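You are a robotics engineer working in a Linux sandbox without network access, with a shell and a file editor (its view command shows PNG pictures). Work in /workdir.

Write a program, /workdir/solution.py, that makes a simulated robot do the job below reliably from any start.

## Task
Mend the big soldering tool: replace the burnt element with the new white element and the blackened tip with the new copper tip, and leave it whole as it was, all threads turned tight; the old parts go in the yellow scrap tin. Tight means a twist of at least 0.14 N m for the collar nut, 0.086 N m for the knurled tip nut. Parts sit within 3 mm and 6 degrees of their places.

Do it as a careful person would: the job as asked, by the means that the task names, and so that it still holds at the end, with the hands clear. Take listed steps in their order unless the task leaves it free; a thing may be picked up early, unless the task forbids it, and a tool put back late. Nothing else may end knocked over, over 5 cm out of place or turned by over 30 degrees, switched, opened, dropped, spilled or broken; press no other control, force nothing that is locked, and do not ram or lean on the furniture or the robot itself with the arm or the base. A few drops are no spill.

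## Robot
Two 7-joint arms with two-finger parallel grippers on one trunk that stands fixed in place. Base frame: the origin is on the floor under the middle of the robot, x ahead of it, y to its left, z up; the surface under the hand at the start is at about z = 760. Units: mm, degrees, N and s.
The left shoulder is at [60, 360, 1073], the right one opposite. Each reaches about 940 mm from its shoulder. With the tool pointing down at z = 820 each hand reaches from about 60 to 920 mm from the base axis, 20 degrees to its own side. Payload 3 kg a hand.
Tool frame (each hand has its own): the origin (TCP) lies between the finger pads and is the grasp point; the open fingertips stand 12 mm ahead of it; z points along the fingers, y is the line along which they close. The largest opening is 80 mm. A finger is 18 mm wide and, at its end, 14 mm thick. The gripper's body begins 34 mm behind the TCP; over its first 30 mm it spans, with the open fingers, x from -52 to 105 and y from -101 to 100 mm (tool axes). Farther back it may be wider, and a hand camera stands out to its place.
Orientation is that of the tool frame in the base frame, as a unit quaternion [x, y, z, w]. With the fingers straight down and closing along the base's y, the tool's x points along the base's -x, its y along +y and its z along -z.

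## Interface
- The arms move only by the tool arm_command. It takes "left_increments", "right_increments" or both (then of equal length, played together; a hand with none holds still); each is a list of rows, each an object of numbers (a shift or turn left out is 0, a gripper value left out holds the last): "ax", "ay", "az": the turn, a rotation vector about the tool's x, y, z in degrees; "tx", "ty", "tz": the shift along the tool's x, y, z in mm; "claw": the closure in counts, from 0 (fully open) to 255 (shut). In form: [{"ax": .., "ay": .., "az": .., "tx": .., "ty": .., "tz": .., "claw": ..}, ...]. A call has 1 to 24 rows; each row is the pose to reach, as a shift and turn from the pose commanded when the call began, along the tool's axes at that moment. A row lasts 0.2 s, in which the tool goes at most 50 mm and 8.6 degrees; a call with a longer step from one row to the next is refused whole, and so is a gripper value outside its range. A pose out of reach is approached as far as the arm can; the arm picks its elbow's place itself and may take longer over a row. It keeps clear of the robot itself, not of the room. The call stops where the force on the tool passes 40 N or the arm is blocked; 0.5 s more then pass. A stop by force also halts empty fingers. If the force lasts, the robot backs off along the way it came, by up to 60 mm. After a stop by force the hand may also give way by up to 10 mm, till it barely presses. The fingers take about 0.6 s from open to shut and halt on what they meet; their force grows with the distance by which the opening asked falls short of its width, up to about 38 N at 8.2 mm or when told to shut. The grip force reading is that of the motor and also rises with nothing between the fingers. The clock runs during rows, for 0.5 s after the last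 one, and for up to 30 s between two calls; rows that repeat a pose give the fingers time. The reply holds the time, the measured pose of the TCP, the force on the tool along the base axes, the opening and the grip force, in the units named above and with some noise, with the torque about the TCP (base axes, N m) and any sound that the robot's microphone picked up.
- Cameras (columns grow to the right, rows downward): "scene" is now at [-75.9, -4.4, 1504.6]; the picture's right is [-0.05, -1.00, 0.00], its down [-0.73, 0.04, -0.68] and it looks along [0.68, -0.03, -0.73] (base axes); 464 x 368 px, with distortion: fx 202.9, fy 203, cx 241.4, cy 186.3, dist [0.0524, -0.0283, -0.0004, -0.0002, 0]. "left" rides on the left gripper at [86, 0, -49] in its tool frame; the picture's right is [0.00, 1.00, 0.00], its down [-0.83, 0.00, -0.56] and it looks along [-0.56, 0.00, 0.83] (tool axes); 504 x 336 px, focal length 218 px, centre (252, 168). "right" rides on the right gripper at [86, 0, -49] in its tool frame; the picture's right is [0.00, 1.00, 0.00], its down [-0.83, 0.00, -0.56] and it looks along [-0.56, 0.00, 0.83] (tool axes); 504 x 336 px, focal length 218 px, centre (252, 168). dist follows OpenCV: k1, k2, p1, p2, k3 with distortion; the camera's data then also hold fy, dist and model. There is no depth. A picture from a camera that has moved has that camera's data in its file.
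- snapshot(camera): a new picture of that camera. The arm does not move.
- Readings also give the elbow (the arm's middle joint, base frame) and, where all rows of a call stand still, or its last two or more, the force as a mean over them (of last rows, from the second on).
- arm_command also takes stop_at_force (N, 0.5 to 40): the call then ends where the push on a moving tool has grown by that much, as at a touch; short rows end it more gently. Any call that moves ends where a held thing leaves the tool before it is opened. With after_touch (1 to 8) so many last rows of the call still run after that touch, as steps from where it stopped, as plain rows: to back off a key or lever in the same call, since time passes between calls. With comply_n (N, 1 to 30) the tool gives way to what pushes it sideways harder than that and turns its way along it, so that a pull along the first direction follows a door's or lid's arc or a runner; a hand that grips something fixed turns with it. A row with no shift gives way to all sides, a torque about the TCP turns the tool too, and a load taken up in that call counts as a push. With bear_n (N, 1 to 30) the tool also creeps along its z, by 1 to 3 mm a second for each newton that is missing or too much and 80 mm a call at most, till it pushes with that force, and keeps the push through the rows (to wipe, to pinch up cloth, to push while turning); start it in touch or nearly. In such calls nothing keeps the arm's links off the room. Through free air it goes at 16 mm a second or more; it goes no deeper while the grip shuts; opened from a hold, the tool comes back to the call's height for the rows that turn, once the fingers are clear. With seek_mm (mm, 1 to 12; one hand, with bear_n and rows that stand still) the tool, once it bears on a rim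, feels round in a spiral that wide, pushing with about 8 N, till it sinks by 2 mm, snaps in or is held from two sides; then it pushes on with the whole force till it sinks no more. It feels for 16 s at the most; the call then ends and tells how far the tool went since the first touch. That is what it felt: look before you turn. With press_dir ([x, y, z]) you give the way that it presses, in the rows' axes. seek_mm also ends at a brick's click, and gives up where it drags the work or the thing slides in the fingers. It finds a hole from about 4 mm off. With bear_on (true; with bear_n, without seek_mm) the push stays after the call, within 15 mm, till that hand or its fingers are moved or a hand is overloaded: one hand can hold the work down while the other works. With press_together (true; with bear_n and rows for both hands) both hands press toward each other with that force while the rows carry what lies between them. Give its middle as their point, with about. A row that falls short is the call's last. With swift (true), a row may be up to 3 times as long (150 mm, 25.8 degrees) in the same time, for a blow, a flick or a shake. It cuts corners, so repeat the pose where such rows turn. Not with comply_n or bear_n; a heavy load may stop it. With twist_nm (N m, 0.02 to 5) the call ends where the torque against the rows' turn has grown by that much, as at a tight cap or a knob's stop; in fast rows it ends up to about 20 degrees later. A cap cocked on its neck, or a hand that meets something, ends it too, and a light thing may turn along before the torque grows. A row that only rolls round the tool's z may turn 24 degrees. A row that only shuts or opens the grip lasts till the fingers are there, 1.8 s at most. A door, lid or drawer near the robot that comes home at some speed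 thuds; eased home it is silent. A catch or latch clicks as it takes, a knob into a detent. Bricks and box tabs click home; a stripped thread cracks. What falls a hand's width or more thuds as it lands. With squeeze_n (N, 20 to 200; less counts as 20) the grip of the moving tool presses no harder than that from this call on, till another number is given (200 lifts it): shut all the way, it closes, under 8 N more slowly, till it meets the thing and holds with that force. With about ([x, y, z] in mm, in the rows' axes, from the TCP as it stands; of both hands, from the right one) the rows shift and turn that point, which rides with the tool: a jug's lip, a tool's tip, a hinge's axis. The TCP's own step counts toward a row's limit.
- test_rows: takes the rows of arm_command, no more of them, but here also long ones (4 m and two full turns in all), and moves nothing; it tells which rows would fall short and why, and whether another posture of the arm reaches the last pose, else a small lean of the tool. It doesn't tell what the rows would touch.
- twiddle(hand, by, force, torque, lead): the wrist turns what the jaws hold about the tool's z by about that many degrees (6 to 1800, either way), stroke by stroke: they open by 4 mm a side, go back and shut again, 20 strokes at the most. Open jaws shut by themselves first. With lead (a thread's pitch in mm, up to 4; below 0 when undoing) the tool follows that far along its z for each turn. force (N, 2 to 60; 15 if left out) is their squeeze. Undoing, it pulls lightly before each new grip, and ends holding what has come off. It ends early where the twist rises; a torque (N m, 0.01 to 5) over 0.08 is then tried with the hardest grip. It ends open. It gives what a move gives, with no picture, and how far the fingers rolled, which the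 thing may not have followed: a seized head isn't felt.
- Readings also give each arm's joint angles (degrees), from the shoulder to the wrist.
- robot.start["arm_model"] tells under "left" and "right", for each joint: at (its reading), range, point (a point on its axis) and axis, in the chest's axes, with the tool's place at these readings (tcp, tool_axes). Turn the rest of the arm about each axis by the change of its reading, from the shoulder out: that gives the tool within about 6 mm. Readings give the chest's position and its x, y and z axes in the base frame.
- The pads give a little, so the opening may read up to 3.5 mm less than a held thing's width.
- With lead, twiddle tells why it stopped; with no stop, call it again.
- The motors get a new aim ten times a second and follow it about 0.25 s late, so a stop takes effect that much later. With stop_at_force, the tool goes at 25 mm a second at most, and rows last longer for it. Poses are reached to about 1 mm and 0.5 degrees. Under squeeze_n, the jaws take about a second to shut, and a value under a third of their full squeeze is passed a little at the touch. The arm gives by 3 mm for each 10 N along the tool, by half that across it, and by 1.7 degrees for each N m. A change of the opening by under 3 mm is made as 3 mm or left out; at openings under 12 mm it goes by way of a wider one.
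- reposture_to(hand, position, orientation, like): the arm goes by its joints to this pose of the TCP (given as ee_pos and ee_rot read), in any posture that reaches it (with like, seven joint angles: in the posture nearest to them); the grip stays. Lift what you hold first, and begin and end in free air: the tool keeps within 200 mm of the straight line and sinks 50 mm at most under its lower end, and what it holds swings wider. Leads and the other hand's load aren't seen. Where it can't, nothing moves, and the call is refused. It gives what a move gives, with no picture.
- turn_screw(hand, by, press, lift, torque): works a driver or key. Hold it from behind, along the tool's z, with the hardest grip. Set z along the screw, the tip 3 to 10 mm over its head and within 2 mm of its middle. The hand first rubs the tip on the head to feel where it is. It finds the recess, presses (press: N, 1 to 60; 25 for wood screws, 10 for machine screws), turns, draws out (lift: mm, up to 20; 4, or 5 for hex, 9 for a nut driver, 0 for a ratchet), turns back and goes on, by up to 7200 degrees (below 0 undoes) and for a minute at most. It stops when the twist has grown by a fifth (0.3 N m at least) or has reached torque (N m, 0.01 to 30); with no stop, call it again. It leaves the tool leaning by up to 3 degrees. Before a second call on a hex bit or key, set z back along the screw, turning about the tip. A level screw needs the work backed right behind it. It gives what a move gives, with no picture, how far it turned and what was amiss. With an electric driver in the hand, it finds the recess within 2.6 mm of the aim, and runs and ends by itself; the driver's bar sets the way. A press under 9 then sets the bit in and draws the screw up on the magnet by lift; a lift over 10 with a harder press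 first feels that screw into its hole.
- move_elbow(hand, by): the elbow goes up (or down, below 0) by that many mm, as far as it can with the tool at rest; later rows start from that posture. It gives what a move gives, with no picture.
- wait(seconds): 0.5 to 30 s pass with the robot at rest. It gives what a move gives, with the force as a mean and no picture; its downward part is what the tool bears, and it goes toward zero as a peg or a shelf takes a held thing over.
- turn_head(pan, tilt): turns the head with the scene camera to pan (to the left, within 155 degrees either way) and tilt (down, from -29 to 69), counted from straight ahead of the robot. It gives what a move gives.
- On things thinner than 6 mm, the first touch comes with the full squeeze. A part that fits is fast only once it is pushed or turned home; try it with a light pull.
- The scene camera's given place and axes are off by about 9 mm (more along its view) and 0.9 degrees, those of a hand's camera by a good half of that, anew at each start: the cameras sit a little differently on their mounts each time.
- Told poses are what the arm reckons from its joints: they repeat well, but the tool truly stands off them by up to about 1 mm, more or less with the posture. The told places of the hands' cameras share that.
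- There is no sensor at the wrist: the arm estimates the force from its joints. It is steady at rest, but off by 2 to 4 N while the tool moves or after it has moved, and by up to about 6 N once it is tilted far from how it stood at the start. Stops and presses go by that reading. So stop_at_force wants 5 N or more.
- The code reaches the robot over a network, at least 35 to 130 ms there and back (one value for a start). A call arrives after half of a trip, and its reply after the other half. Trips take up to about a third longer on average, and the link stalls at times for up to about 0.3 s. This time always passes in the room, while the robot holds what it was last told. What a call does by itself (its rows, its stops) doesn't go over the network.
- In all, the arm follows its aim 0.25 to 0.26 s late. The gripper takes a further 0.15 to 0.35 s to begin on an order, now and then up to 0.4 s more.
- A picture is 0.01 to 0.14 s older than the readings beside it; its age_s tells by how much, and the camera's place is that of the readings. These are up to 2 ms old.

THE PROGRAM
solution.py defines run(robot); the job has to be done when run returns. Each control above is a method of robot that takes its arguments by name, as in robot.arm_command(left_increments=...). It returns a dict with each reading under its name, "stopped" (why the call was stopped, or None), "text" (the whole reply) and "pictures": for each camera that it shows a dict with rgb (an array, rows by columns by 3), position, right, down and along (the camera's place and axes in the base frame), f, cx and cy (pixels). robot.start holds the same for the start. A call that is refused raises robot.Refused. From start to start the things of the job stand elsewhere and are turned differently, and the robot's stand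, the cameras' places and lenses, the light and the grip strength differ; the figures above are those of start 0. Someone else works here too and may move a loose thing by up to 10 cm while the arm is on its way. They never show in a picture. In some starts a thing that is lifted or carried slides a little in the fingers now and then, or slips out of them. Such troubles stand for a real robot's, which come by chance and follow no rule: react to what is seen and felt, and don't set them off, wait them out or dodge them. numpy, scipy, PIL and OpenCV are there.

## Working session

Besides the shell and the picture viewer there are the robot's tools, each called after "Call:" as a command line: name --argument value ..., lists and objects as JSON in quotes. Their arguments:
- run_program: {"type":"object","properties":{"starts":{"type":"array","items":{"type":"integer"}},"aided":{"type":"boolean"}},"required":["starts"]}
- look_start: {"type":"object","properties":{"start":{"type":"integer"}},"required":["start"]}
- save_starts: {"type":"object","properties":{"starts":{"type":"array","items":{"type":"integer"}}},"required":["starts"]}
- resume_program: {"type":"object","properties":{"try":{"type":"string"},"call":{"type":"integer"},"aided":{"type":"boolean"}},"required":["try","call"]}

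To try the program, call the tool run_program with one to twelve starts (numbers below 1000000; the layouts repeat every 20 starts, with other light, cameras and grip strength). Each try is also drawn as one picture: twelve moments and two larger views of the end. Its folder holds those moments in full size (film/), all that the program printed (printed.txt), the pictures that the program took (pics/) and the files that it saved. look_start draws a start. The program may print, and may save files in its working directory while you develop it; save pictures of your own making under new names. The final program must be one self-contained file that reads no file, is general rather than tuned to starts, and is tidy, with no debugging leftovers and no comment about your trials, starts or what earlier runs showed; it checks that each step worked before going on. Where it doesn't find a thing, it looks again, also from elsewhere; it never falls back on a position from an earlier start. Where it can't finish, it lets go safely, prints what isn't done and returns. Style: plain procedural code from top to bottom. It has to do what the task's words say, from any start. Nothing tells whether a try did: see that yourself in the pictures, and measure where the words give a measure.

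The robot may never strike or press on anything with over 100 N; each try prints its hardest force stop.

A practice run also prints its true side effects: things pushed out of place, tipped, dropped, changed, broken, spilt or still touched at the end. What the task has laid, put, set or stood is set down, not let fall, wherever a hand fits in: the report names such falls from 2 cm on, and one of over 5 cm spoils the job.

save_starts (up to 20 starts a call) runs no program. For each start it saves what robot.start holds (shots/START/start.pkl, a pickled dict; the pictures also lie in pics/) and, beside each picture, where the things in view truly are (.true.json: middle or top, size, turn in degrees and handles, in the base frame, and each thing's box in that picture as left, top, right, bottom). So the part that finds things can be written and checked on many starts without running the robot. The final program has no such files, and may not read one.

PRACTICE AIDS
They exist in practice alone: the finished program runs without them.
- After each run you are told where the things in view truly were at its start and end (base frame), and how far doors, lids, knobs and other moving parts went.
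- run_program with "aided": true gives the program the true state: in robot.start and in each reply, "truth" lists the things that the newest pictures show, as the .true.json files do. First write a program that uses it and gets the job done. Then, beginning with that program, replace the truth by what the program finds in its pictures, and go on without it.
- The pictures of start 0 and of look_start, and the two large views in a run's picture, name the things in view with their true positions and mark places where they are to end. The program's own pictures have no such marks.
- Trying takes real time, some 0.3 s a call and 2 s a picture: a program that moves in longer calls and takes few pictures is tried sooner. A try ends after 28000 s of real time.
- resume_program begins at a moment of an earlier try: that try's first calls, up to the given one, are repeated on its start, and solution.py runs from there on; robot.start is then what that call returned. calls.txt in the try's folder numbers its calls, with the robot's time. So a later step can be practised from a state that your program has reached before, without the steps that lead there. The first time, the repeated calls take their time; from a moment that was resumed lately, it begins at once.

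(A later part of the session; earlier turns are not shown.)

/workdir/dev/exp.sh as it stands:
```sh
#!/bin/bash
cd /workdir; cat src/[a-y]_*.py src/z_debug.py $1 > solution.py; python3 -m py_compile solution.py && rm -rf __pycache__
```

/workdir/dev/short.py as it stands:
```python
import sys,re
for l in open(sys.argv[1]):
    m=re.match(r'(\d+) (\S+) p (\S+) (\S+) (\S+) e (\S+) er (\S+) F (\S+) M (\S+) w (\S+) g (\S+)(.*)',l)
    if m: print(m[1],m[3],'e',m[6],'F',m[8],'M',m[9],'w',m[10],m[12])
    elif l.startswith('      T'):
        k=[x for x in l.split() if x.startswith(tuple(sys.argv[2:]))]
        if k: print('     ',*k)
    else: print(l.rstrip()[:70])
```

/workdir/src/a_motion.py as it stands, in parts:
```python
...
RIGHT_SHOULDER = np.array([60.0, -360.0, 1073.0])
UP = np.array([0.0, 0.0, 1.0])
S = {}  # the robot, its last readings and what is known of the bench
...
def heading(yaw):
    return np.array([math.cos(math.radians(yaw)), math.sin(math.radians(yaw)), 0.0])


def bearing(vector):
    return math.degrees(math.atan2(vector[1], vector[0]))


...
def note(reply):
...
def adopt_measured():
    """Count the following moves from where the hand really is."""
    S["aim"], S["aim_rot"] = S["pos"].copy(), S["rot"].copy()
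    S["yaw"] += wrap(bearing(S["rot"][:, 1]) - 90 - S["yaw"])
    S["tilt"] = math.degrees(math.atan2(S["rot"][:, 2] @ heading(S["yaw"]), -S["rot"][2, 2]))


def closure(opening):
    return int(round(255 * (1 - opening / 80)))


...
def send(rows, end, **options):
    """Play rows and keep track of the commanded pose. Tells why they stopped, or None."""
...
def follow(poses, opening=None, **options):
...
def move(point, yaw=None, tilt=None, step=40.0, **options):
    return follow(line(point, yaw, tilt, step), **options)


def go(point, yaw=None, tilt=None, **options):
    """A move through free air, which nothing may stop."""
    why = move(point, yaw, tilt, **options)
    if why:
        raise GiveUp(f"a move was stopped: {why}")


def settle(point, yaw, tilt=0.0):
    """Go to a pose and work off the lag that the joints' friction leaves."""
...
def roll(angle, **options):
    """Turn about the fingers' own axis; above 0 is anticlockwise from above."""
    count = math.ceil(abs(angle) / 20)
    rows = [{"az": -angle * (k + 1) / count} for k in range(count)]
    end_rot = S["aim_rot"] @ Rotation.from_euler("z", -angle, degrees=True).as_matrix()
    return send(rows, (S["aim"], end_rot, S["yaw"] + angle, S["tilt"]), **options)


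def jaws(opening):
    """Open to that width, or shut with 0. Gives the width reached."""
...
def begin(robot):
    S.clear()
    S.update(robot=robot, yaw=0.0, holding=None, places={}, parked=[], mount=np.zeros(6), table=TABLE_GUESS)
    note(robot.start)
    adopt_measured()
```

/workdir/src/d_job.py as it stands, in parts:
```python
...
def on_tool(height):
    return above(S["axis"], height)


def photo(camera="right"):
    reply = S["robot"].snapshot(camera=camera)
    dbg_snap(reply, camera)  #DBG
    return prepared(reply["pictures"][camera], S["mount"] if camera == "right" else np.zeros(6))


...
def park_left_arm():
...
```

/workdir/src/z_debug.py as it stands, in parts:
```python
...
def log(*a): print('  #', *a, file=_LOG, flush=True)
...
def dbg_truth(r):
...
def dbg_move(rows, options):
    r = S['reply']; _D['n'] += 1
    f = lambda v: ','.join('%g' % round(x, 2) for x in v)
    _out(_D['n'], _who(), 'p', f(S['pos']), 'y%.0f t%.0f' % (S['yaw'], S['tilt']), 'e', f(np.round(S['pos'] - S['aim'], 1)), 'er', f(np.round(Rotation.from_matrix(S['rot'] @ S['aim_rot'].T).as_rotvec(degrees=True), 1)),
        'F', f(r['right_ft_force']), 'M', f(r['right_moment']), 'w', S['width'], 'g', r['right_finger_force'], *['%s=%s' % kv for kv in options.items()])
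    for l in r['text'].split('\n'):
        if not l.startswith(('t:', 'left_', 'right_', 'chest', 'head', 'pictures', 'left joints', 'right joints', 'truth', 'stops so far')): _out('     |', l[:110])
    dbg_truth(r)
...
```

```bash
cd /workdir; python3 dev/short.py runs/027_start48/log.txt white
```

```text
  # push
1 449.7,-150.6,908 e 0.5,0.4,2.8 F 0,0.4,7.7 M -0.12,0.05,-0.16 w 8.4 
      white:450,-150,851-917/14/0
2 450,-150.9,907.9 e 0.8,0.1,5.7 F -1.3,0.5,15.1 M -0.07,0.04,-0.13 w 8.4 
      white:451,-150,851-917/14/1
3 449.4,-150.5,907.1 e 0.2,0.5,7.9 F -2.4,0.2,19 M -0.16,0.06,-0.05 w 8.4 
     | heard: snap
      white:450,-150,850-916/14/0
4 449.1,-150.3,907.1 e -0.3,0.2,0 F 3.7,1.8,-0.5 M -0.08,-0.1,-0.03 w 8.4 
  # twist
5 449.2,-150.4,907.1 e -0.2,0.1,0 F 0.3,3.9,0.7 M -0.1,-0.06,-0.01 w 8.4 
      white:450,-150,850-916/16/0
6 449.2,-150.4,907.1 e -0.2,0.1,0 F 1.5,4.5,1.5 M -0.16,0.03,-0.05 w 8.4 
      white:450,-150,850-916/17/0
7 449.2,-150.4,907.1 e -0.2,0.1,0 F 2.1,2.6,1.5 M 0.13,0.16,-0.04 w 8.4 
      white:450,-150,850-916/18/0
8 449.2,-150.4,907.1 e -0.2,0.1,0 F -0.1,-0.7,1.5 M 0.02,0.01,-0.08 w 8.4 
      white:450,-150,850-916/20/0
9 449.2,-150.4,907.1 e -0.2,0.1,0 F 1.2,1.1,0 M -0.22,0.14,-0.1 w 8.4 
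      white:450,-150,850-916/21/0
10 449.2,-150.4,907.1 e -0.2,0.1,0 F 0.8,0.8,0.1 M -0.14,0.13,-0.08 w 8.4 
      white:450,-150,850-916/22/0
  # back
11 449,-150.4,907.1 e -0.4,0.1,0 F 2.1,2.2,-0.6 M -0.01,0.17,-0.09 w 8.4 
      white:450,-150,850-916/17/0
12 449,-150.5,907.1 e -0.4,0,0 F 2.5,-0.7,-0.3 M -0.04,0.19,-0.11 w 24.4 
13 449,-150.4,907.1 e -0.4,0.1,0 F 2.4,-0.6,-0.3 M -0.04,0.18,-0.11 w 8.4 
14 449.2,-150.2,907 e -0.2,0.3,7.9 F -4.4,-4.2,20 M -0.05,0.21,-0.13 w 8.4 
15 449.3,-150.8,906.9 e -0.1,-0.3,-0.2 F 2.3,1.1,0.9 M -0.11,0.09,-0.16 w 8.4 
     | heard: pop
  # side x
16 450,-150,906.8 e -0.6,-0.4,-0.3 F 0.5,-0.7,-0.2 M -0.24,0.07,-0.15 w 8.4 
      white:451,-150,850-916/18/1
17 450.3,-149.7,906.8 e -1.6,-0.9,-0.3 F -2.4,-2.9,0.3 M -0.24,0.08,-0.19 w 8.4 
18 451.6,-148.7,906.9 e -1.5,-0.8,-0.2 F -2.4,-2.1,0.2 M -0.23,0.1,-0.13 w 8.4 
      white:451,-149,850-917/18/3
19 452.8,-147.9,906.9 e -1.5,-0.8,-0.2 F -1.7,-3.4,1.4 M -0.14,0.15,-0.12 w 8.4 
      white:452,-149,850-917/18/4
20 454.5,-146.8,907.9 e -1,-0.6,0.8 F -1.7,-0.7,3.3 M -0.18,0.19,-0.11 w 8.4 
      white:453,-148,851-918/18/6
21 455.6,-145.9,907.9 e -1.2,-0.6,0.8 F -2.2,-1.9,3.3 M -0.17,0.19,-0.1 w 8.4 
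      white:453,-148,851-918/18/8
22 457,-145.3,907.8 e -1,-0.8,0.7 F -2.6,-2.2,2.3 M -0.13,0.19,-0.1 w 8.4 
      white:454,-147,851-919/18/9
23 457.8,-144.7,907.6 e -1.4,-1.1,0.5 F -3.5,-3.1,3.7 M -0.17,0.26,-0.1 w 8.4 
      white:454,-147,851-919/18/10
  # back
24 450,-149.7,907.8 e 0.6,0.8,0.7 F 2.9,4.8,1.4 M -0.18,-0.04,-0.11 w 8.4 
      white:450,-150,851-918/21/1
25 449.2,-151.2,906.9 e -0.2,-0.7,-0.2 F 2,-0.6,0.2 M 0.08,0.23,0.01 w 24.4 
      white:450,-150,851-917/20/0
26 449.1,-151.1,906.9 e -0.3,-0.6,-0.2 F 1.7,-0.2,0.4 M 0.12,0.23,-0.02 w 8.4 
      white:450,-150,852-918/20/1
27 449.6,-150.3,905.2 e 0.2,0.2,6.1 F -5.2,-0.3,15 M -0.14,0.08,0.03 w 8.4 
     | heard: snap
      white:451,-150,850-916/20/1
28 449.1,-150.6,905.2 e -0.3,-0.1,-1.9 F -2.5,0.7,-0.5 M 0.04,0.04,0.02 w 8.4 
      white:450,-150,850-916/20/0
  # side y
29 448.9,-150.5,905.2 e 0.4,-1.2,-1.9 F 0.6,-2,-5.3 M -0.02,0.04,-0.02 w 8.4 
30 448.6,-150.4,905.2 e 0.9,-2.4,-1.9 F 3.5,-4.9,-5.2 M 0.01,0.06,-0.04 w 8.4 
31 448.5,-150.2,905.2 e 1.7,-3.4,-1.9 F 4.1,-7.7,-5.1 M 0,0.07,-0.06 w 8.4 
32 448.3,-150.2,905.2 e 2.3,-4.6,-1.9 F 7.6,-10.2,-5.3 M 0.03,0.15,-0.07 w 8.4 
      white:450,-150,850-916/20/1
33 448.3,-150.1,905.3 e 3.2,-5.7,-1.8 F 7.9,-13.1,-5.1 M 0.03,0.15,-0.08 w 8.4 
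34 448.1,-149.8,905.3 e 3.9,-6.7,-1.8 F 11.4,-18.9,-5.4 M 0.07,0.19,-0.11 w 8.4 
35 447.8,-149.8,905.2 e 4.4,-7.9,-1.9 F 15,-21.1,-5.5 M 0.06,0.27,-0.14 w 8.4 
      white:450,-149,850-916/20/1
36 447.7,-149.7,905.2 e 5.2,-9,-1.9 F 15.4,-24,-5.2 M 0.06,0.27,-0.14 w 8.4 
      white:450,-149,850-916/21/1
  # back
37 448.3,-150.8,905.6 e -1.1,-0.3,-1.5 F -2.6,-0.6,-1.4 M -0.04,0.16,-0.04 w 8.4 
      white:450,-150,850-916/21/0
38 448.1,-150.8,903.3 e -1.3,-0.3,-3.8 F 1.4,0,0.7 M -0.14,0.12,-0.02 w 24.4 
39 448.3,-151,903.3 e -1.1,-0.5,-3.8 F 1.4,-0.9,0.1 M -0.07,0.1,-0.04 w 8.4 
40 448.6,-151,903.3 e -0.8,-0.5,4.2 F -6.5,-3.5,14 M -0.11,0.13,-0.05 w 8.4 
41 449,-150.8,906.4 e -0.4,-0.3,-0.7 F 0.7,0.9,0 M -0.16,0.13,-0.07 w 8.4 
     | heard: pop
      white:451,-150,853-919/21/1
42 449,-150.9,906.8 e -0.4,-0.4,-0.3 F 0.4,1,0.9 M -0.17,0.03,-0.13 w 24.4 
      white:450,-150,851-917/19/0
43 449.2,-150.9,936.7 e -0.2,-0.4,-0.4 F 1.7,2,-0.5 M -0.17,0.27,-0.04 w 24.4 
44 448.9,-150.8,936.9 e -0.5,-0.3,-0.2 F 1.2,2,-0.1 M -0.19,0.22,-0.06 w 0.0 
45 465.5,-139.5,937.1 e -0.3,-0.5,0 F -0.3,-0.1,-0.5 M -0.13,-0.01,-0.07 w 0.0 
46 465.7,-139.3,920.4 e -0.1,-0.3,-0.7 F -0.1,0,0.3 M -0.09,0.05,0.01 w 0.0 
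47 461.4,-142,920.9 e -0.3,-0.1,-0.2 F 1.6,1.8,0.8 M -0.31,0.15,-0.07 w 0.0 
  # poke
48 460.6,-143.3,921.1 e -0.3,-0.8,0 F 1.6,1.9,0.1 M -0.29,0.21,-0.12 w 0.0 
49 459.5,-143,920.9 e -0.5,0,-0.2 F 0.4,1.7,1 M -0.22,0.03,-0.08 w 0.0 
      white:449,-151,851-918/20/1
50 458.5,-144.3,920.8 e -0.7,-0.7,-0.3 F 2.2,0.7,0.3 M -0.04,0.23,-0.08 w 0.0 
      white:449,-151,851-918/23/3
51 458.1,-144.5,920.7 e -0.3,-0.3,-0.4 F 1.5,0.1,0.4 M 0.08,0.24,-0.06 w 0.0 
      white:449,-152,851-918/21/4
52 457.3,-145.6,921 e -0.3,-0.8,-0.1 F 1.7,0,2.2 M -0.01,0.26,-0.11 w 0.0 
      white:449,-153,851-918/22/6
53 456.3,-145.5,920.8 e -0.5,-0.2,-0.3 F 2.3,1.3,1.8 M -0.14,0.35,-0.08 w 0.0 
      white:448,-153,851-919/20/6
54 455.9,-146.2,920.7 e -0.1,-0.3,-0.4 F 1.9,0.5,1.2 M -0.05,0.18,-0.02 w 0.0 
      white:448,-153,851-919/17/7
55 454.7,-147.4,920.6 e -0.4,-0.9,-0.5 F 1.7,0.6,0.5 M -0.07,0.16,-0.03 w 0.0 
      white:447,-153,851-919/16/9
56 453.8,-147.4,920.4 e -0.5,-0.3,-0.7 F 1.6,0.1,-0.2 M 0.04,0.16,-0.04 w 0.0 
57 453.3,-147.9,920.4 e -0.2,-0.3,-0.7 F 1.6,-0.8,-0.5 M 0.09,0.15,-0.01 w 0.0 
      white:446,-153,851-919/17/10
58 452.3,-148.9,920.7 e -0.4,-0.7,-0.4 F 2.8,0.4,-0.1 M -0.11,0.36,-0.05 w 0.0 
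      white:446,-154,851-919/18/11
59 451.6,-149.1,920.6 e -0.3,-0.3,-0.5 F 1.8,-0.1,-0.8 M -0.04,0.26,-0.03 w 0.0 
      white:445,-154,851-919/19/12
60 450.8,-149.8,920.9 e -0.2,-0.4,-0.2 F 3.3,-0.5,-0.8 M -0.04,0.37,-0.02 w 0.0 
      white:445,-154,851-919/21/14
61 450.1,-149.8,921 e -0.1,0.1,-0.1 F 4.3,0.4,-1 M -0.09,0.3,-0.03 w 0.0 
      white:444,-154,851-919/21/14
62 465.6,-139.8,921.4 e -0.2,-0.8,0.3 F 0.1,-0.7,0.2 M -0.06,-0.04,-0.16 w 0.0 
      white:450,-150,851-917/18/0
63 448.2,-151.4,956.2 e -1.2,-0.9,-0.9 F 0.4,-0.2,-0.7 M -0.02,0.01,-0.17 w 0.0 
```

```bash
cd /workdir; cat > dev/exp2.py <<'E'

def truth(name):
    return _T[name]
def run(robot):
    begin(robot); dbg_truth(robot.start)
    park_left_arm()
    if 'collar nut' not in _T: photo('scene')
    S['axis']=np.array(truth('collar nut')['centre']); S['table']=760; S['radial']=bearing(S['axis']-RIGHT_SHOULDER)
    y=S['radial']+20
    go(on_tool(300),y,0,opening=32)
    def steps(d,n,tag,**o):
        log(tag)
        for k in range(n):
            p=S['aim']+np.array(d,float); follow([(p,S['yaw'],S['tilt'])]*3,**o)
            if 'heard' in S['reply']['text']: return True
    settle(on_tool(210),y); go(on_tool(189),step=5)
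    log('slow grip')
    send([{'claw':closure(23)},{},{}],(S['aim'],S['aim_rot'],y,0))
    send([{'claw':255},{},{},{},{},{},{}],(S['aim'],S['aim_rot'],y,0),squeeze_n=20)
    h=S['aim'].copy()
    for d in (heading(y+90),heading(y)):
        steps(0.8*d,8,'side'); log('back'); go(h,step=0.5)
    steps(-2*UP,8,'press'); log('side under press'); g=S['aim'].copy()
    for d in (heading(y+90),heading(y-90)):
        steps(1.5*d,4,'side'); go(g,step=0.5)
    go(h,step=1); jaws(32)
    go(on_tool(260))
E
dev/exp.sh dev/exp2.py
```

```text
(no output)
```

Call:
run_program --starts '[48,43]' --aided true

```text
start 48: the program ran to its end; ended at 39 s after 29 calls; force stops 0; side effects: none; picture: runs/028_start48/film.png
truly, at the start (base frame, mm): steel barrel middle [450.0, -150.0, 907.0], turned -90.0 degrees; vented heat shield middle [450.0, -150.0, 894.0], turned -90.0 degrees; copper tip middle [480.0, -10.0, 790.0], turned 90.0 degrees; tip sleeve middle [450.0, -150.0, 949.0], turned -90.0 degrees; white element middle [480.0, -50.0, 793.0], turned 90.0 degrees; collar nut middle [450.0, -150.0, 867.0], turned -90.0 degrees; knurled tip nut middle [450.0, -150.0, 936.0], turned -90.0 degrees; blackened tip middle [450.0, -150.0, 951.0], turned -90.0 degrees; scrap top [421.0, 60.0, 764.0], turned 89.0 degrees; dispenser cold tap lever middle [651.0, 125.0, 1021.0], turned to -0.0 degrees (shut 0.0, open 25.0); dispenser hot tap lever middle [651.0, 235.0, 1021.0], turned to -0.0 degrees (shut 0.0, open 25.0); white water dispenser middle [768.0, 180.0, 1056.0], turned 90.0 degrees; soldering tool leaflet middle [654.0, -177.0, 888.0], turned -90.0 degrees
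truly, at the end (base frame, mm): steel barrel middle [449.0, -149.0, 907.0], turned -93.0 degrees; vented heat shield middle [449.0, -150.0, 894.0], turned -93.0 degrees; copper tip middle [480.0, -10.0, 790.0], turned 90.0 degrees; tip sleeve middle [449.0, -149.0, 949.0], turned -93.0 degrees; white element middle [480.0, -50.0, 793.0], turned 90.0 degrees; collar nut middle [450.0, -150.0, 867.0], turned -90.0 degrees; knurled tip nut middle [449.0, -149.0, 936.0], turned -93.0 degrees; blackened tip middle [449.0, -149.0, 951.0], turned -93.0 degrees; scrap top [421.0, 60.0, 764.0], turned 89.0 degrees; soldering tool leaflet middle [654.0, -177.0, 888.0], turned -90.0 degrees; yellow scrap tin middle [421.0, 60.0, 771.0], turned 89.0 degrees; dispenser cold tap lever middle [651.0, 125.0, 1021.0], turned to -0.0 degrees (shut 0.0, open 25.0); dispenser hot tap lever middle [651.0, 235.0, 1021.0], turned to -0.0 degrees (shut 0.0, open 25.0)
truly, parts that move: dispenser cold tap lever turns from 0 (shut) to 25 (open) degrees: -0 at the start, -0 to -0 on the way, -0 at the end; dispenser hot tap lever turns from 0 (shut) to 25 (open) degrees: -0 at the start, -0 to -0 on the way, -0 at the end

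start 43: the program ran to its end; ended at 71 s after 48 calls; force stops 0; side effects: none; picture: runs/028_start43/film.png
truly, at the start (base frame, mm): steel barrel middle [636.0, -141.0, 907.0], turned -135.0 degrees; vented heat shield middle [636.0, -141.0, 894.0], turned -135.0 degrees; copper tip middle [757.0, -64.0, 790.0], turned 45.0 degrees; tip sleeve middle [636.0, -141.0, 949.0], turned -135.0 degrees; white element middle [728.0, -92.0, 793.0], turned 45.0 degrees; collar nut middle [636.0, -141.0, 867.0], turned -135.0 degrees; knurled tip nut middle [636.0, -141.0, 936.0], turned -135.0 degrees; blackened tip middle [636.0, -141.0, 951.0], turned -135.0 degrees; scrap top [701.0, 20.0, 764.0], turned -135.0 degrees; soldering tool leaflet middle [761.0, -305.0, 888.0], turned -135.0 degrees
truly, at the end (base frame, mm): steel barrel middle [636.0, -141.0, 907.0], turned -139.0 degrees; vented heat shield middle [636.0, -141.0, 894.0], turned -137.0 degrees; copper tip middle [757.0, -64.0, 790.0], turned 45.0 degrees; tip sleeve middle [636.0, -141.0, 949.0], turned -139.0 degrees; white element middle [728.0, -92.0, 793.0], turned 45.0 degrees; collar nut middle [636.0, -141.0, 867.0], turned -135.0 degrees; knurled tip nut middle [636.0, -141.0, 936.0], turned -139.0 degrees; blackened tip middle [636.0, -141.0, 951.0], turned -139.0 degrees; scrap top [701.0, 20.0, 764.0], turned -135.0 degrees; soldering tool leaflet middle [761.0, -305.0, 888.0], turned -135.0 degrees; yellow scrap tin middle [701.0, 20.0, 771.0], turned -135.0 degrees; dispenser cold tap lever middle [973.0, -89.0, 1021.0], turned to -0.0 degrees (shut 0.0, open 25.0); dispenser hot tap lever middle [1051.0, -11.0, 1021.0], turned to -0.0 degrees (shut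 0.0, open 25.0)
truly, parts that move: dispenser cold tap lever turns from 0 (shut) to 25 (open) degrees: -0 at the start, -0 to -0 on the way, -0 at the end; dispenser hot tap lever turns from 0 (shut) to 25 (open) degrees: -0 at the start, -0 to -0 on the way, -0 at the end
```

```bash
cd /workdir; for s in 48 43; do python3 dev/short.py runs/028_start$s/log.txt burnt knurled | cut -c1-90; done
```

```text
      knurled:450,-150,928-945/-90/0
1 449.2,-150,1059.5 e -0.8,0,-0.5 F 0,0.6,1.8 M -0.01,0.09,-0.08 w 32.3 
2 449.6,-150.5,969.6 e -0.4,-0.5,-0.4 F 1.2,0.4,1.6 M -0.03,0.04,-0.11 w 32.3 
3 450.4,-149.4,970.7 e 0.4,0.6,0.7 F 0.5,-1.7,0.2 M 0.09,0.04,-0.17 w 32.3 
4 450.4,-150.4,969.6 e 0.4,-0.4,-0.4 F 0.8,-0.2,-1.8 M -0.09,0.2,-0.19 w 32.3 
5 449.2,-149.9,970.4 e -0.8,0.1,0.4 F 1.2,0.4,0.1 M -0.12,0.21,-0.17 w 32.3 
6 449.5,-150,949 e -0.5,0,0 F 1.9,0.7,0.5 M -0.25,0.09,-0.09 w 32.3 
  # slow grip
7 449.6,-150.1,949.1 e -0.4,-0.1,0.1 F 1.1,1.3,-1.1 M -0.2,0.15,-0.15 w 23.2 
8 449.6,-150.1,949.1 e -0.4,-0.1,0.1 F 1.1,1.3,-1.1 M -0.19,0.16,-0.15 w 19.9  squeeze_n=2
  # side
9 448.7,-149.7,949.1 e -0.7,-0.2,0.1 F 2.7,-0.2,-0.5 M -0.13,0.16,-0.1 w 19.7 
     | heard: pop
      knurled:449,-149,928-945/-90/0
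  # back
10 448.7,-149.7,949.1 e -1.3,0.3,0.1 F 1.8,0.2,-0.5 M -0.12,0.14,-0.11 w 19.7 
  # side
11 449.6,-149.2,949.2 e -0.9,0.2,0.2 F -0.2,1.2,-0.2 M -0.15,0.06,-0.11 w 19.7 
     | heard: snap
      knurled:450,-149,928-945/-90/0
  # back
12 449.6,-149.2,949.2 e -0.4,0.8,0.2 F -0.1,1.2,-0.2 M -0.16,0.05,-0.11 w 19.7 
  # press
13 449.9,-149.2,949.1 e -0.1,0.8,2.1 F -2,0.4,3 M -0.05,-0.05,-0.16 w 19.7 
14 449.6,-149.2,949 e -0.4,0.8,4 F -1,-0.5,7.9 M -0.09,-0.08,-0.13 w 19.7 
15 450.5,-149,948.1 e 0.5,1,5.1 F -1.1,0.5,10.5 M 0.01,0.01,-0.12 w 19.7 
     | heard: pop
      knurled:451,-149,928-945/-92/0
  # side under press
  # side
16 450,-148.9,948 e 1.1,0.1,5 F 0.8,-1,10.1 M 0.01,-0.05,-0.12 w 19.7 
      knurled:450,-149,928-945/-92/0
17 449.2,-148.4,948.1 e 1.4,-0.4,5.1 F 3.6,-2.1,9.8 M -0.18,0.01,-0.08 w 19.7 
      knurled:450,-148,928-945/-92/1
18 448.6,-147.7,948.5 e 2,-0.7,5.5 F 5,-3.7,9 M -0.27,-0.01,-0.16 w 19.7 
      knurled:449,-148,928-945/-93/1
19 448.2,-147.4,948.5 e 2.7,-1.4,5.5 F 6.2,-4.6,8.8 M -0.36,-0.06,-0.16 w 19.7 
20 450.1,-148.8,948 e 0.1,1.2,5 F -1.6,2.4,10.2 M -0.21,0.2,-0.05 w 19.7 
      knurled:450,-149,928-945/-93/0
  # side
21 450.6,-149.3,948 e -0.5,1.7,5 F -2.5,3.2,10.2 M -0.09,0.19,-0.09 w 19.7 
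      knurled:451,-149,928-945/-93/1
22 451.7,-150.5,948.3 e -0.5,1.5,5.3 F -4.9,3.2,10.4 M 0.1,0.2,-0.08 w 19.7 
      knurled:452,-150,928-945/-93/1
23 452.1,-151,948.3 e -1.3,2,5.3 F -6.1,5.1,10.1 M 0.07,0.16,-0.13 w 19.7 
      knurled:452,-151,928-945/-93/1
24 452.1,-151.1,948.1 e -2.4,2.9,5.1 F -7,5.6,10.2 M 0.09,0.17,-0.13 w 19.7 
      knurled:452,-151,928-945/-93/2
25 450.5,-150.1,948 e 0.5,-0.1,5 F 0.7,-1.2,9.8 M 0.05,-0.02,-0.18 w 19.7 
      knurled:451,-150,928-945/-93/0
26 449.2,-149.4,948.6 e -0.8,0.6,-0.4 F 2.7,-0.9,-1.1 M 0.15,0.25,-0.19 w 19.7 
      knurled:450,-149,928-945/-93/0
27 449.2,-149.4,949.8 e -0.8,0.6,0.8 F 0.4,-1.1,-0.3 M 0.17,-0.02,-0.16 w 31.6 
      knurled:449,-149,928-945/-93/0
28 449.6,-149.3,1020.6 e -0.4,0.7,0.6 F 0.5,1.3,-0.4 M -0.31,0.12,-0.1 w 31.6 
      knurled:636,-141,928-945/-135/0
1 636,-141.9,1061.3 e 0,-0.9,1.3 F -1,-0.4,-1.6 M 0.14,-0.14,-0.03 w 31.6 
2 635.7,-140.7,970.8 e -0.3,0.3,0.8 F -0.4,-0.9,-1 M 0.24,-0.08,-0.04 w 31.6 
3 636.7,-141.7,969.5 e 0.7,-0.7,-0.5 F -0.8,-0.8,-1.4 M 0.23,-0.05,0.05 w 31.6 
4 635.9,-140.9,970.8 e -0.1,0.1,0.8 F -1,-0.4,-1 M 0.11,-0.05,0.03 w 31.6 
5 635.8,-140.6,969.6 e -0.2,0.4,-0.4 F -0.6,0.1,-0.4 M 0.14,-0.02,0.01 w 31.6 
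6 635.6,-140.4,948.6 e -0.4,0.6,-0.4 F 1,0.3,1.6 M 0.12,0.07,0.02 w 31.6 
  # slow grip
7 635.6,-140.5,948.6 e -0.4,0.5,-0.4 F 1.1,0.1,1.7 M 0.1,0.06,0.02 w 22.6 
8 635.8,-140.7,948.7 e -0.2,0.3,-0.3 F 0.8,0.4,1.3 M 0.05,-0.02,0.06 w 19.6  squeeze_n=20
     | heard: pop
      knurled:636,-141,928-945/-135/1
  # side
9 635.3,-140.3,948.7 e -0.2,0.1,-0.3 F 1.9,-0.6,1.1 M 0.04,0.04,0 w 19.6 
      knurled:635,-140,928-945/-136/1
10 635.2,-140.2,948.9 e 0.2,-0.4,-0.1 F 3,-1.6,0.8 M 0.03,0.06,0.05 w 19.6 
11 635.2,-140.2,948.9 e 0.8,-1,-0.1 F 3,-1.6,0.8 M 0.04,0.06,0.05 w 19.6 
12 635.2,-139.8,948.9 e 1.3,-1.2,-0.1 F 3.5,-2.8,1 M 0.01,0.08,0.07 w 19.6 
13 634.7,-139.8,948.9 e 1.3,-1.8,-0.1 F 4.9,-3.1,0.8 M -0.02,0.05,0.03 w 19.6 
      knurled:634,-140,928-945/-136/2
14 634.5,-139.6,949.1 e 1.6,-2.2,0.1 F 5.5,-4.5,0.9 M -0.08,0.05,0.02 w 19.6 
15 634.5,-139.6,949.1 e 2.2,-2.8,0.1 F 5.5,-4.5,0.9 M -0.05,0.06,0.03 w 19.6 
      knurled:634,-139,928-945/-136/2
16 634.2,-139.4,949.1 e 2.4,-3.2,0.1 F 7.6,-5.9,0.7 M -0.11,0.06,0.02 w 19.6 
  # back
17 635.1,-140.7,949.1 e -0.9,0.3,0.1 F 1.3,1.3,0.4 M 0.03,0.16,0.07 w 19.6 
      knurled:635,-140,928-945/-137/1
  # side
18 636.3,-140.6,949.1 e -0.3,-0.1,0.1 F 0.5,0.9,0.5 M 0.01,0.15,0.06 w 19.6 
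      knurled:636,-140,928-945/-137/1
19 637.3,-139.7,949 e 0.1,0.3,0 F 0.4,-0.2,0.9 M 0.04,0.08,0.02 w 19.6 
      knurled:637,-140,928-945/-137/1
20 637.3,-139.6,949 e -0.5,-0.2,0 F 0.4,-0.3,1 M 0.04,0.09,0 w 19.6 
21 638.1,-139.2,949.1 e -0.3,-0.3,0.1 F -0.9,-2,0.6 M -0.01,0.03,0.02 w 19.6 
      knurled:638,-139,928-945/-137/1
22 638.6,-139,949.1 e -0.4,-0.6,0.1 F -2.6,-3.3,1.1 M 0.06,0.06,0.04 w 19.6 
      knurled:638,-139,928-945/-137/2
23 638.7,-138.9,949 e -0.9,-1,0 F -3.8,-5.4,1.7 M -0.05,0.07,0.07 w 19.6 
24 638.8,-138.9,949 e -1.4,-1.6,0 F -4.4,-5.9,1.8 M -0.05,0.07,0.07 w 19.6 
25 639.6,-139,949.1 e -1.2,-2.2,0.1 F -6.4,-6.4,2 M 0.06,0.08,0.05 w 19.6 
      knurled:639,-139,928-946/-137/2
  # back
26 636.5,-140.3,949 e 0.5,0.7,0 F 0.8,0,0.8 M 0.26,0.07,0.06 w 19.6 
      knurled:636,-140,928-945/-138/1
  # press
27 636.1,-140.3,948.9 e 0.1,0.7,1.9 F 0.8,-0.5,3.9 M 0.28,0.01,0.15 w 19.6 
28 636.7,-140.3,948.8 e 0.7,0.7,3.8 F -0.2,-1,7.7 M 0.25,0.1,0.12 w 19.6 
29 637,-140.6,948.6 e 1,0.4,5.6 F -0.7,-1.7,11.4 M 0.16,0.05,0.08 w 19.6 
      knurled:636,-140,928-945/-138/0
30 637.1,-140.4,948.5 e 1.1,0.6,7.5 F -1.4,-1.9,14.5 M 0.15,0.07,0.1 w 19.6 
      knurled:637,-140,928-945/-138/0
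31 637.5,-140.2,948.4 e 1.5,0.8,9.4 F -2.4,-2.4,18.6 M 0.16,0.09,0.1 w 19.6 
      knurled:637,-140,928-945/-138/1
32 637.3,-140.4,948.4 e 1.3,0.6,11.4 F -2.5,-2.1,21.6 M 0.14,0.04,0.02 w 19.6 
      knurled:637,-140,928-945/-138/0
33 637.5,-140.4,948.3 e 1.5,0.6,13.3 F -3.1,-2.4,25.1 M 0.15,0.09,0.02 w 19.6 
34 637.8,-140.2,948.1 e 1.8,0.8,15.1 F -3.9,-2.7,28.4 M 0.11,0.09,0.01 w 19.6 
      knurled:638,-140,928-945/-138/1
  # side under press
  # side
35 637.7,-140,948.1 e 2.7,-0.1,15.1 F -2.6,-4.1,28.2 M 0.06,0.03,-0.01 w 19.6 
      knurled:637,-140,928-945/-138/1
36 637.4,-139.7,948 e 3.4,-1,15 F -0.9,-5.3,27.9 M 0.06,-0.04,-0.07 w 19.6 
      knurled:637,-139,928-945/-138/1
37 637.1,-139.3,948.4 e 4,-1.7,15.4 F 1,-7,27.1 M 0.01,-0.19,-0.06 w 19.6 
38 637,-138.8,948.4 e 4.9,-2.3,15.4 F 1.3,-8.3,27.2 M 0,-0.27,-0.03 w 19.6 
39 638.2,-140.3,948.1 e 2.2,0.7,15.1 F -3.5,-2.8,26.4 M 0.01,-0.15,0.01 w 19.6 
      knurled:638,-140,928-945/-138/1
  # side
40 638.6,-140.5,948.1 e 1.6,1.6,15.1 F -4.1,-2.7,26.3 M 0.03,-0.15,0.02 w 19.6 
41 639.4,-141.1,947.9 e 1.4,2.2,14.9 F -5,-1.4,26.3 M 0,-0.07,0.06 w 19.6 
      knurled:639,-141,928-945/-138/2
42 639.5,-141.5,947.9 e 0.6,2.9,14.9 F -5.9,0.1,26.2 M 0.09,-0.06,0.04 w 19.6 
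43 639.7,-142,948 e -0.2,3.5,15 F -8.1,2,26 M 0.16,-0.04,0.08 w 19.6 
44 638.1,-140.7,945.8 e 2.1,0.3,12.8 F -2.4,-1.3,20.8 M 0.06,0.1,0.14 w 19.9 
      knurled:637,-140,928-945/-139/0
45 636.4,-140.9,946.4 e 0.4,0.1,-2.6 F 3.6,0.2,-1.1 M 0.09,-0.09,0.15 w 19.8 
      knurled:636,-141,928-945/-139/0
46 636.1,-140.6,949.3 e 0.1,0.4,0.3 F 1.3,0.5,-1.3 M -0.08,0.1,-0.03 w 31.8 
47 636,-141,1019.5 e 0,0,-0.5 F -0.3,-0.1,-1.4 M 0.15,0.05,0.04 w 31.8 
```

```bash
cd /workdir; cat > dev/exp2.py <<'E'

def run(robot):
    begin(robot); dbg_truth(robot.start)
    park_left_arm()
    if 'collar nut' not in _T: photo('scene')
    S['axis']=np.array(_T['collar nut']['centre']); S['table']=760; S['radial']=bearing(S['axis']-RIGHT_SHOULDER)
    y=S['radial']+20
    go(on_tool(300),y,0,opening=32)
    settle(on_tool(210),y); go(on_tool(189),step=5)
    def heard(): return ''.join(l.split(':',1)[1].strip() for l in S['reply']['text'].split('\n') if 'heard' in l) or '.'
    jaws(0); print('grip',heard())
    h=S['aim'].copy()
    for rep in range(2):
      for dz in (0,3,-6):
        go(h+dz*UP,step=1); o=[heard(),'|']
        for r in (1,2,3.5):
            for k in range(12):
                follow([(h+dz*UP+r*heading(120*k+30*j),y,0) for j in range(1,5)]); o.append(heard())
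            o.append('|')
        print('dz',dz,*o)
      go(h,step=1); o=[heard(),'|']
      for k in range(4):
        go(h+5*UP,step=2.5); o.append(heard()); go(h-12*UP,step=3); o.append(heard())
      go(h,step=1); o+=[heard(),'|']
      for k in range(4):
        roll(-60); o.append(heard()); roll(60); o.append(heard())
      print('vert, roll',*o)
    jaws(32); print(heard())
    go(on_tool(260))
E
dev/exp.sh dev/exp2.py
```

```text
(no output)
```

Call:
run_program --starts '[48,43]' --aided true

```text
start 48: the program ran to its end; ended at 369 s after 268 calls; force stops 0; side effects: none; picture: runs/029_start48/film.png
truly, at the start (base frame, mm): steel barrel middle [450.0, -150.0, 907.0], turned -90.0 degrees; vented heat shield middle [450.0, -150.0, 894.0], turned -90.0 degrees; copper tip middle [480.0, -10.0, 790.0], turned 90.0 degrees; tip sleeve middle [450.0, -150.0, 949.0], turned -90.0 degrees; white element middle [480.0, -50.0, 793.0], turned 90.0 degrees; collar nut middle [450.0, -150.0, 867.0], turned -90.0 degrees; knurled tip nut middle [450.0, -150.0, 936.0], turned -90.0 degrees; blackened tip middle [450.0, -150.0, 951.0], turned -90.0 degrees; scrap top [421.0, 60.0, 764.0], turned 89.0 degrees; dispenser cold tap lever middle [651.0, 125.0, 1021.0], turned to -0.0 degrees (shut 0.0, open 25.0); dispenser hot tap lever middle [651.0, 235.0, 1021.0], turned to -0.0 degrees (shut 0.0, open 25.0); white water dispenser middle [768.0, 180.0, 1056.0], turned 90.0 degrees; soldering tool leaflet middle [654.0, -177.0, 888.0], turned -90.0 degrees
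truly, at the end (base frame, mm): steel barrel middle [450.0, -151.0, 907.0], turned -97.0 degrees; vented heat shield middle [450.0, -150.0, 894.0], turned -112.0 degrees; copper tip middle [480.0, -10.0, 790.0], turned 90.0 degrees; tip sleeve middle [450.0, -151.0, 949.0], turned -97.0 degrees; white element middle [480.0, -50.0, 793.0], turned 90.0 degrees; collar nut middle [450.0, -150.0, 867.0], turned -90.0 degrees; knurled tip nut middle [450.0, -151.0, 936.0], turned -96.0 degrees; blackened tip middle [450.0, -151.0, 951.0], turned -97.0 degrees; scrap top [421.0, 60.0, 764.0], turned 89.0 degrees; soldering tool leaflet middle [654.0, -177.0, 888.0], turned -90.0 degrees; yellow scrap tin middle [421.0, 60.0, 771.0], turned 89.0 degrees; dispenser cold tap lever middle [651.0, 125.0, 1021.0], turned to -0.0 degrees (shut 0.0, open 25.0); dispenser hot tap lever middle [651.0, 235.0, 1021.0], turned to -0.0 degrees (shut 0.0, open 25.0)
truly, parts that move: dispenser cold tap lever turns from 0 (shut) to 25 (open) degrees: -0 at the start, -0 to -0 on the way, -0 at the end; dispenser hot tap lever turns from 0 (shut) to 25 (open) degrees: -0 at the start, -0 to -0 on the way, -0 at the end
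grip .
dz 0 . | pop . . . . . . . . . . . | . . . . . . . . . . . . | . . . . . . . . . . . . |
dz 3 . | . . . . . . . . . . . . | . . . . . . . . . . . . | . . . . . . . . . . . . |
dz -6 . | . . . . . . . . . . . . | . . . . . . . . . . . . | . . . . . . . . . . . . |
vert, roll . | . . . . . . . . . | . . . . . . . .
dz 0 . | . . . . . . . . . . . . | . . . . . . . . . . . . | . . . . . . . . . . . . |
dz 3 . | . . . . . . . . . . . . | . . . . . . . . . . . . | . . . . . . . . . . . . |
dz -6 . | . . . . . . . . . . . . | . . . . . . . . . . . . | . . . . . . . . . . . . |
vert, roll . | . . . . . . . . . | . . . . . . . .
.

start 43: the program ran to its end; ended at 381 s after 268 calls; force stops 0; side effects: none; picture: runs/029_start43/film.png
truly, at the start (base frame, mm): steel barrel middle [636.0, -141.0, 907.0], turned -135.0 degrees; vented heat shield middle [636.0, -141.0, 894.0], turned -135.0 degrees; copper tip middle [757.0, -64.0, 790.0], turned 45.0 degrees; tip sleeve middle [636.0, -141.0, 949.0], turned -135.0 degrees; white element middle [728.0, -92.0, 793.0], turned 45.0 degrees; collar nut middle [636.0, -141.0, 867.0], turned -135.0 degrees; knurled tip nut middle [636.0, -141.0, 936.0], turned -135.0 degrees; blackened tip middle [636.0, -141.0, 951.0], turned -135.0 degrees; scrap top [701.0, 20.0, 764.0], turned -135.0 degrees; soldering tool leaflet middle [761.0, -305.0, 888.0], turned -135.0 degrees
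truly, at the end (base frame, mm): steel barrel middle [636.0, -141.0, 907.0], turned -140.0 degrees; vented heat shield middle [637.0, -141.0, 894.0], turned -133.0 degrees; copper tip middle [757.0, -64.0, 790.0], turned 45.0 degrees; tip sleeve middle [636.0, -141.0, 949.0], turned -140.0 degrees; white element middle [728.0, -92.0, 793.0], turned 45.0 degrees; collar nut middle [636.0, -141.0, 867.0], turned -135.0 degrees; knurled tip nut middle [636.0, -141.0, 936.0], turned -139.0 degrees; blackened tip middle [636.0, -141.0, 951.0], turned -140.0 degrees; scrap top [701.0, 20.0, 764.0], turned -135.0 degrees; soldering tool leaflet middle [761.0, -305.0, 888.0], turned -135.0 degrees; yellow scrap tin middle [701.0, 20.0, 771.0], turned -135.0 degrees; dispenser cold tap lever middle [973.0, -89.0, 1021.0], turned to -0.0 degrees (shut 0.0, open 25.0); dispenser hot tap lever middle [1051.0, -11.0, 1021.0], turned to -0.0 degrees (shut 0.0, open 25.0)
truly, parts that move: dispenser cold tap lever turns from 0 (shut) to 25 (open) degrees: -0 at the start, -0 to -0 on the way, -0 at the end; dispenser hot tap lever turns from 0 (shut) to 25 (open) degrees: -0 at the start, -0 to -0 on the way, -0 at the end
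grip pop
dz 0 . | . . . . . . . . . . . . | . . . . . . . . . . . . | . . . . . . . . . . . . |
dz 3 . | . . . . . . . . . . . . | . . . . . . . . . . . . | . . . . . . . . . . . . |
dz -6 . | . . . . . . . . . . . . | . . . . . . . . . . . . | . . . . . . . . . . . . |
vert, roll . | . . . . . . . . . | . . . . . . . .
dz 0 . | . . . . . . . . . . . . | . . . . . . . . . . . . | . . . . . . . . . . . . |
dz 3 . | . . . . . . . . . . . . | . . . . . . . . . . . . | . . . . . . . . . . . . |
dz -6 . | . . . . . . . . . . . . | . . . . . . . . . . . . | . . . . . . . . . . . . |
vert, roll . | . . . . . . . . . | . . . . . . . .
.
```

```bash
cd /workdir; for s in 40 43 44 45 46 47 48 52; do echo -n "$s: "; grep -o "burnt:[^ ]*" runs/025_start$s/log.txt | head -4 | sed 's/burnt:[-0-9]*,[-0-9]*,//' | tr '\n' ' '; echo -n " | ";  grep -o "spacer:[^ ]*" runs/025_start$s/log.txt | head -2 | sed 's/spacer:[-0-9]*,[-0-9]*,//'| tr '\n' ' '; echo; done
cat > dev/exp1.py <<'E'

def run(robot):
    begin(robot); S['yaw']=35; adopt_measured(); S['axis']=np.array([449.3,-150.6,850]); S['table']=760
    def heard(): return ''.join(l.split(':',1)[1].strip() for l in S['reply']['text'].split('\n') if 'heard' in l)
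    def to(p,n=3): follow([(p,35,0)]*n); return heard()
    move(S['aim']-11*UP,step=1); go(S['pos'].copy(),step=1)
    h=S['aim'].copy()
    for rep in range(3):
        log('try to pop at depth')
        for k in range(8):
            move(h-9*UP,step=2)
            if to(h+(0.5*k)*UP)=='pop': break
        log('release'); go(h,step=1); jaws(14); note(robot.wait(seconds=2)); dbg_move([],{}); jaws(0)
        log('press')
        for k in range(1,6):
            if to(h-2.2*k*UP): break
        go(h,step=1)
    jaws(24)
E
dev/exp.sh dev/exp1.py
```

```text
40: 851-917/-134/0 851-918/-133/1 851-918/-130/3 851-918/-129/0  | 861-877/-130/0 861-877/-129/1 
43: 850-916/-134/1 850-916/-134/0 856-922/-134/0 890-956/-134/0  | 860-876/-130/0 860-876/-129/0 
44: 850-916/-133/0 850-916/-134/0 856-922/-134/0 890-956/-134/0  | 860-876/-109/0 860-876/-109/1 
45: 850-916/-134/1 850-916/-133/0 850-916/-133/1 850-916/-133/0  | 860-876/-128/0 860-876/-127/0 
46: 850-916/-134/0 850-916/-134/0 855-922/-134/1 890-956/-134/1  | 860-876/-130/0 866-882/-130/0 
47: 850-916/-135/0 850-916/-134/0 850-916/-134/1 856-922/-134/1  | 860-876/-123/0 860-876/-122/0 
48: 850-916/-90/0 850-916/-90/0 855-921/-90/0 890-956/-90/0  | 860-876/-74/0 865-881/-74/0 
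52: 850-916/-90/0 850-916/-89/0 850-916/-90/0 850-916/-91/1  | 860-876/-82/0 866-882/-82/0 
```

Call:
resume_program --try "025_start48" --call 367 --aided true

```text
start 48: the program ran to its end; ended at 645 s after 81 calls; force stops 0; side effects: none; picture: runs/030_start48/film.png
truly, at the start (base frame, mm): steel barrel middle [450.0, -150.0, 907.0], turned -90.0 degrees; vented heat shield middle [450.0, -150.0, 894.0], turned -90.0 degrees; copper tip middle [480.0, -10.0, 790.0], turned 90.0 degrees; tip sleeve middle [450.0, -150.0, 949.0], turned -90.0 degrees; white element middle [480.0, -50.0, 793.0], turned 90.0 degrees; collar nut middle [450.0, -150.0, 867.0], turned -90.0 degrees; knurled tip nut middle [450.0, -150.0, 936.0], turned -90.0 degrees; blackened tip middle [450.0, -150.0, 951.0], turned -90.0 degrees; scrap top [421.0, 60.0, 764.0], turned 89.0 degrees; dispenser cold tap lever middle [651.0, 125.0, 1021.0], turned to -0.0 degrees (shut 0.0, open 25.0); dispenser hot tap lever middle [651.0, 235.0, 1021.0], turned to -0.0 degrees (shut 0.0, open 25.0); white water dispenser middle [768.0, 180.0, 1056.0], turned 90.0 degrees; soldering tool leaflet middle [654.0, -177.0, 888.0], turned -90.0 degrees
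truly, at the end (base frame, mm): ceramic spacer middle [366.0, -222.0, 768.0], turned -75.0 degrees; steel barrel middle [495.0, -290.0, 791.0], turned -76.0 degrees; vented heat shield middle [495.0, -289.0, 778.0], turned -72.0 degrees; copper tip middle [480.0, -10.0, 790.0], turned 90.0 degrees; tip sleeve middle [425.0, -261.0, 769.0], turned -76.0 degrees; white element middle [450.0, -150.0, 883.0], turned 11.0 degrees; collar nut middle [495.0, -289.0, 776.0], turned 95.0 degrees; knurled tip nut middle [390.0, -281.0, 768.0], turned 79.0 degrees; burnt element middle [415.0, 76.0, 770.0], turned -1.0 degrees; blackened tip middle [427.0, 67.0, 769.0], turned -3.0 degrees; scrap top [421.0, 60.0, 764.0], turned 89.0 degrees; soldering tool leaflet middle [654.0, -177.0, 888.0], turned -90.0 degrees; yellow scrap tin middle [421.0, 60.0, 771.0], turned 89.0 degrees; dispenser hot tap lever middle [651.0, 235.0, 1021.0], turned to -0.0 degrees (shut 0.0, open 25.0); dispenser cold tap lever middle [651.0, 125.0, 1021.0], turned to -0.0 degrees (shut 0.0, open 25.0)
truly, parts that move: dispenser cold tap lever turns from 0 (shut) to 25 (open) degrees: -0 at the start, -0 to -0 on the way, -0 at the end; dispenser hot tap lever turns from 0 (shut) to 25 (open) degrees: -0 at the start, -0 to -0 on the way, -0 at the end
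```

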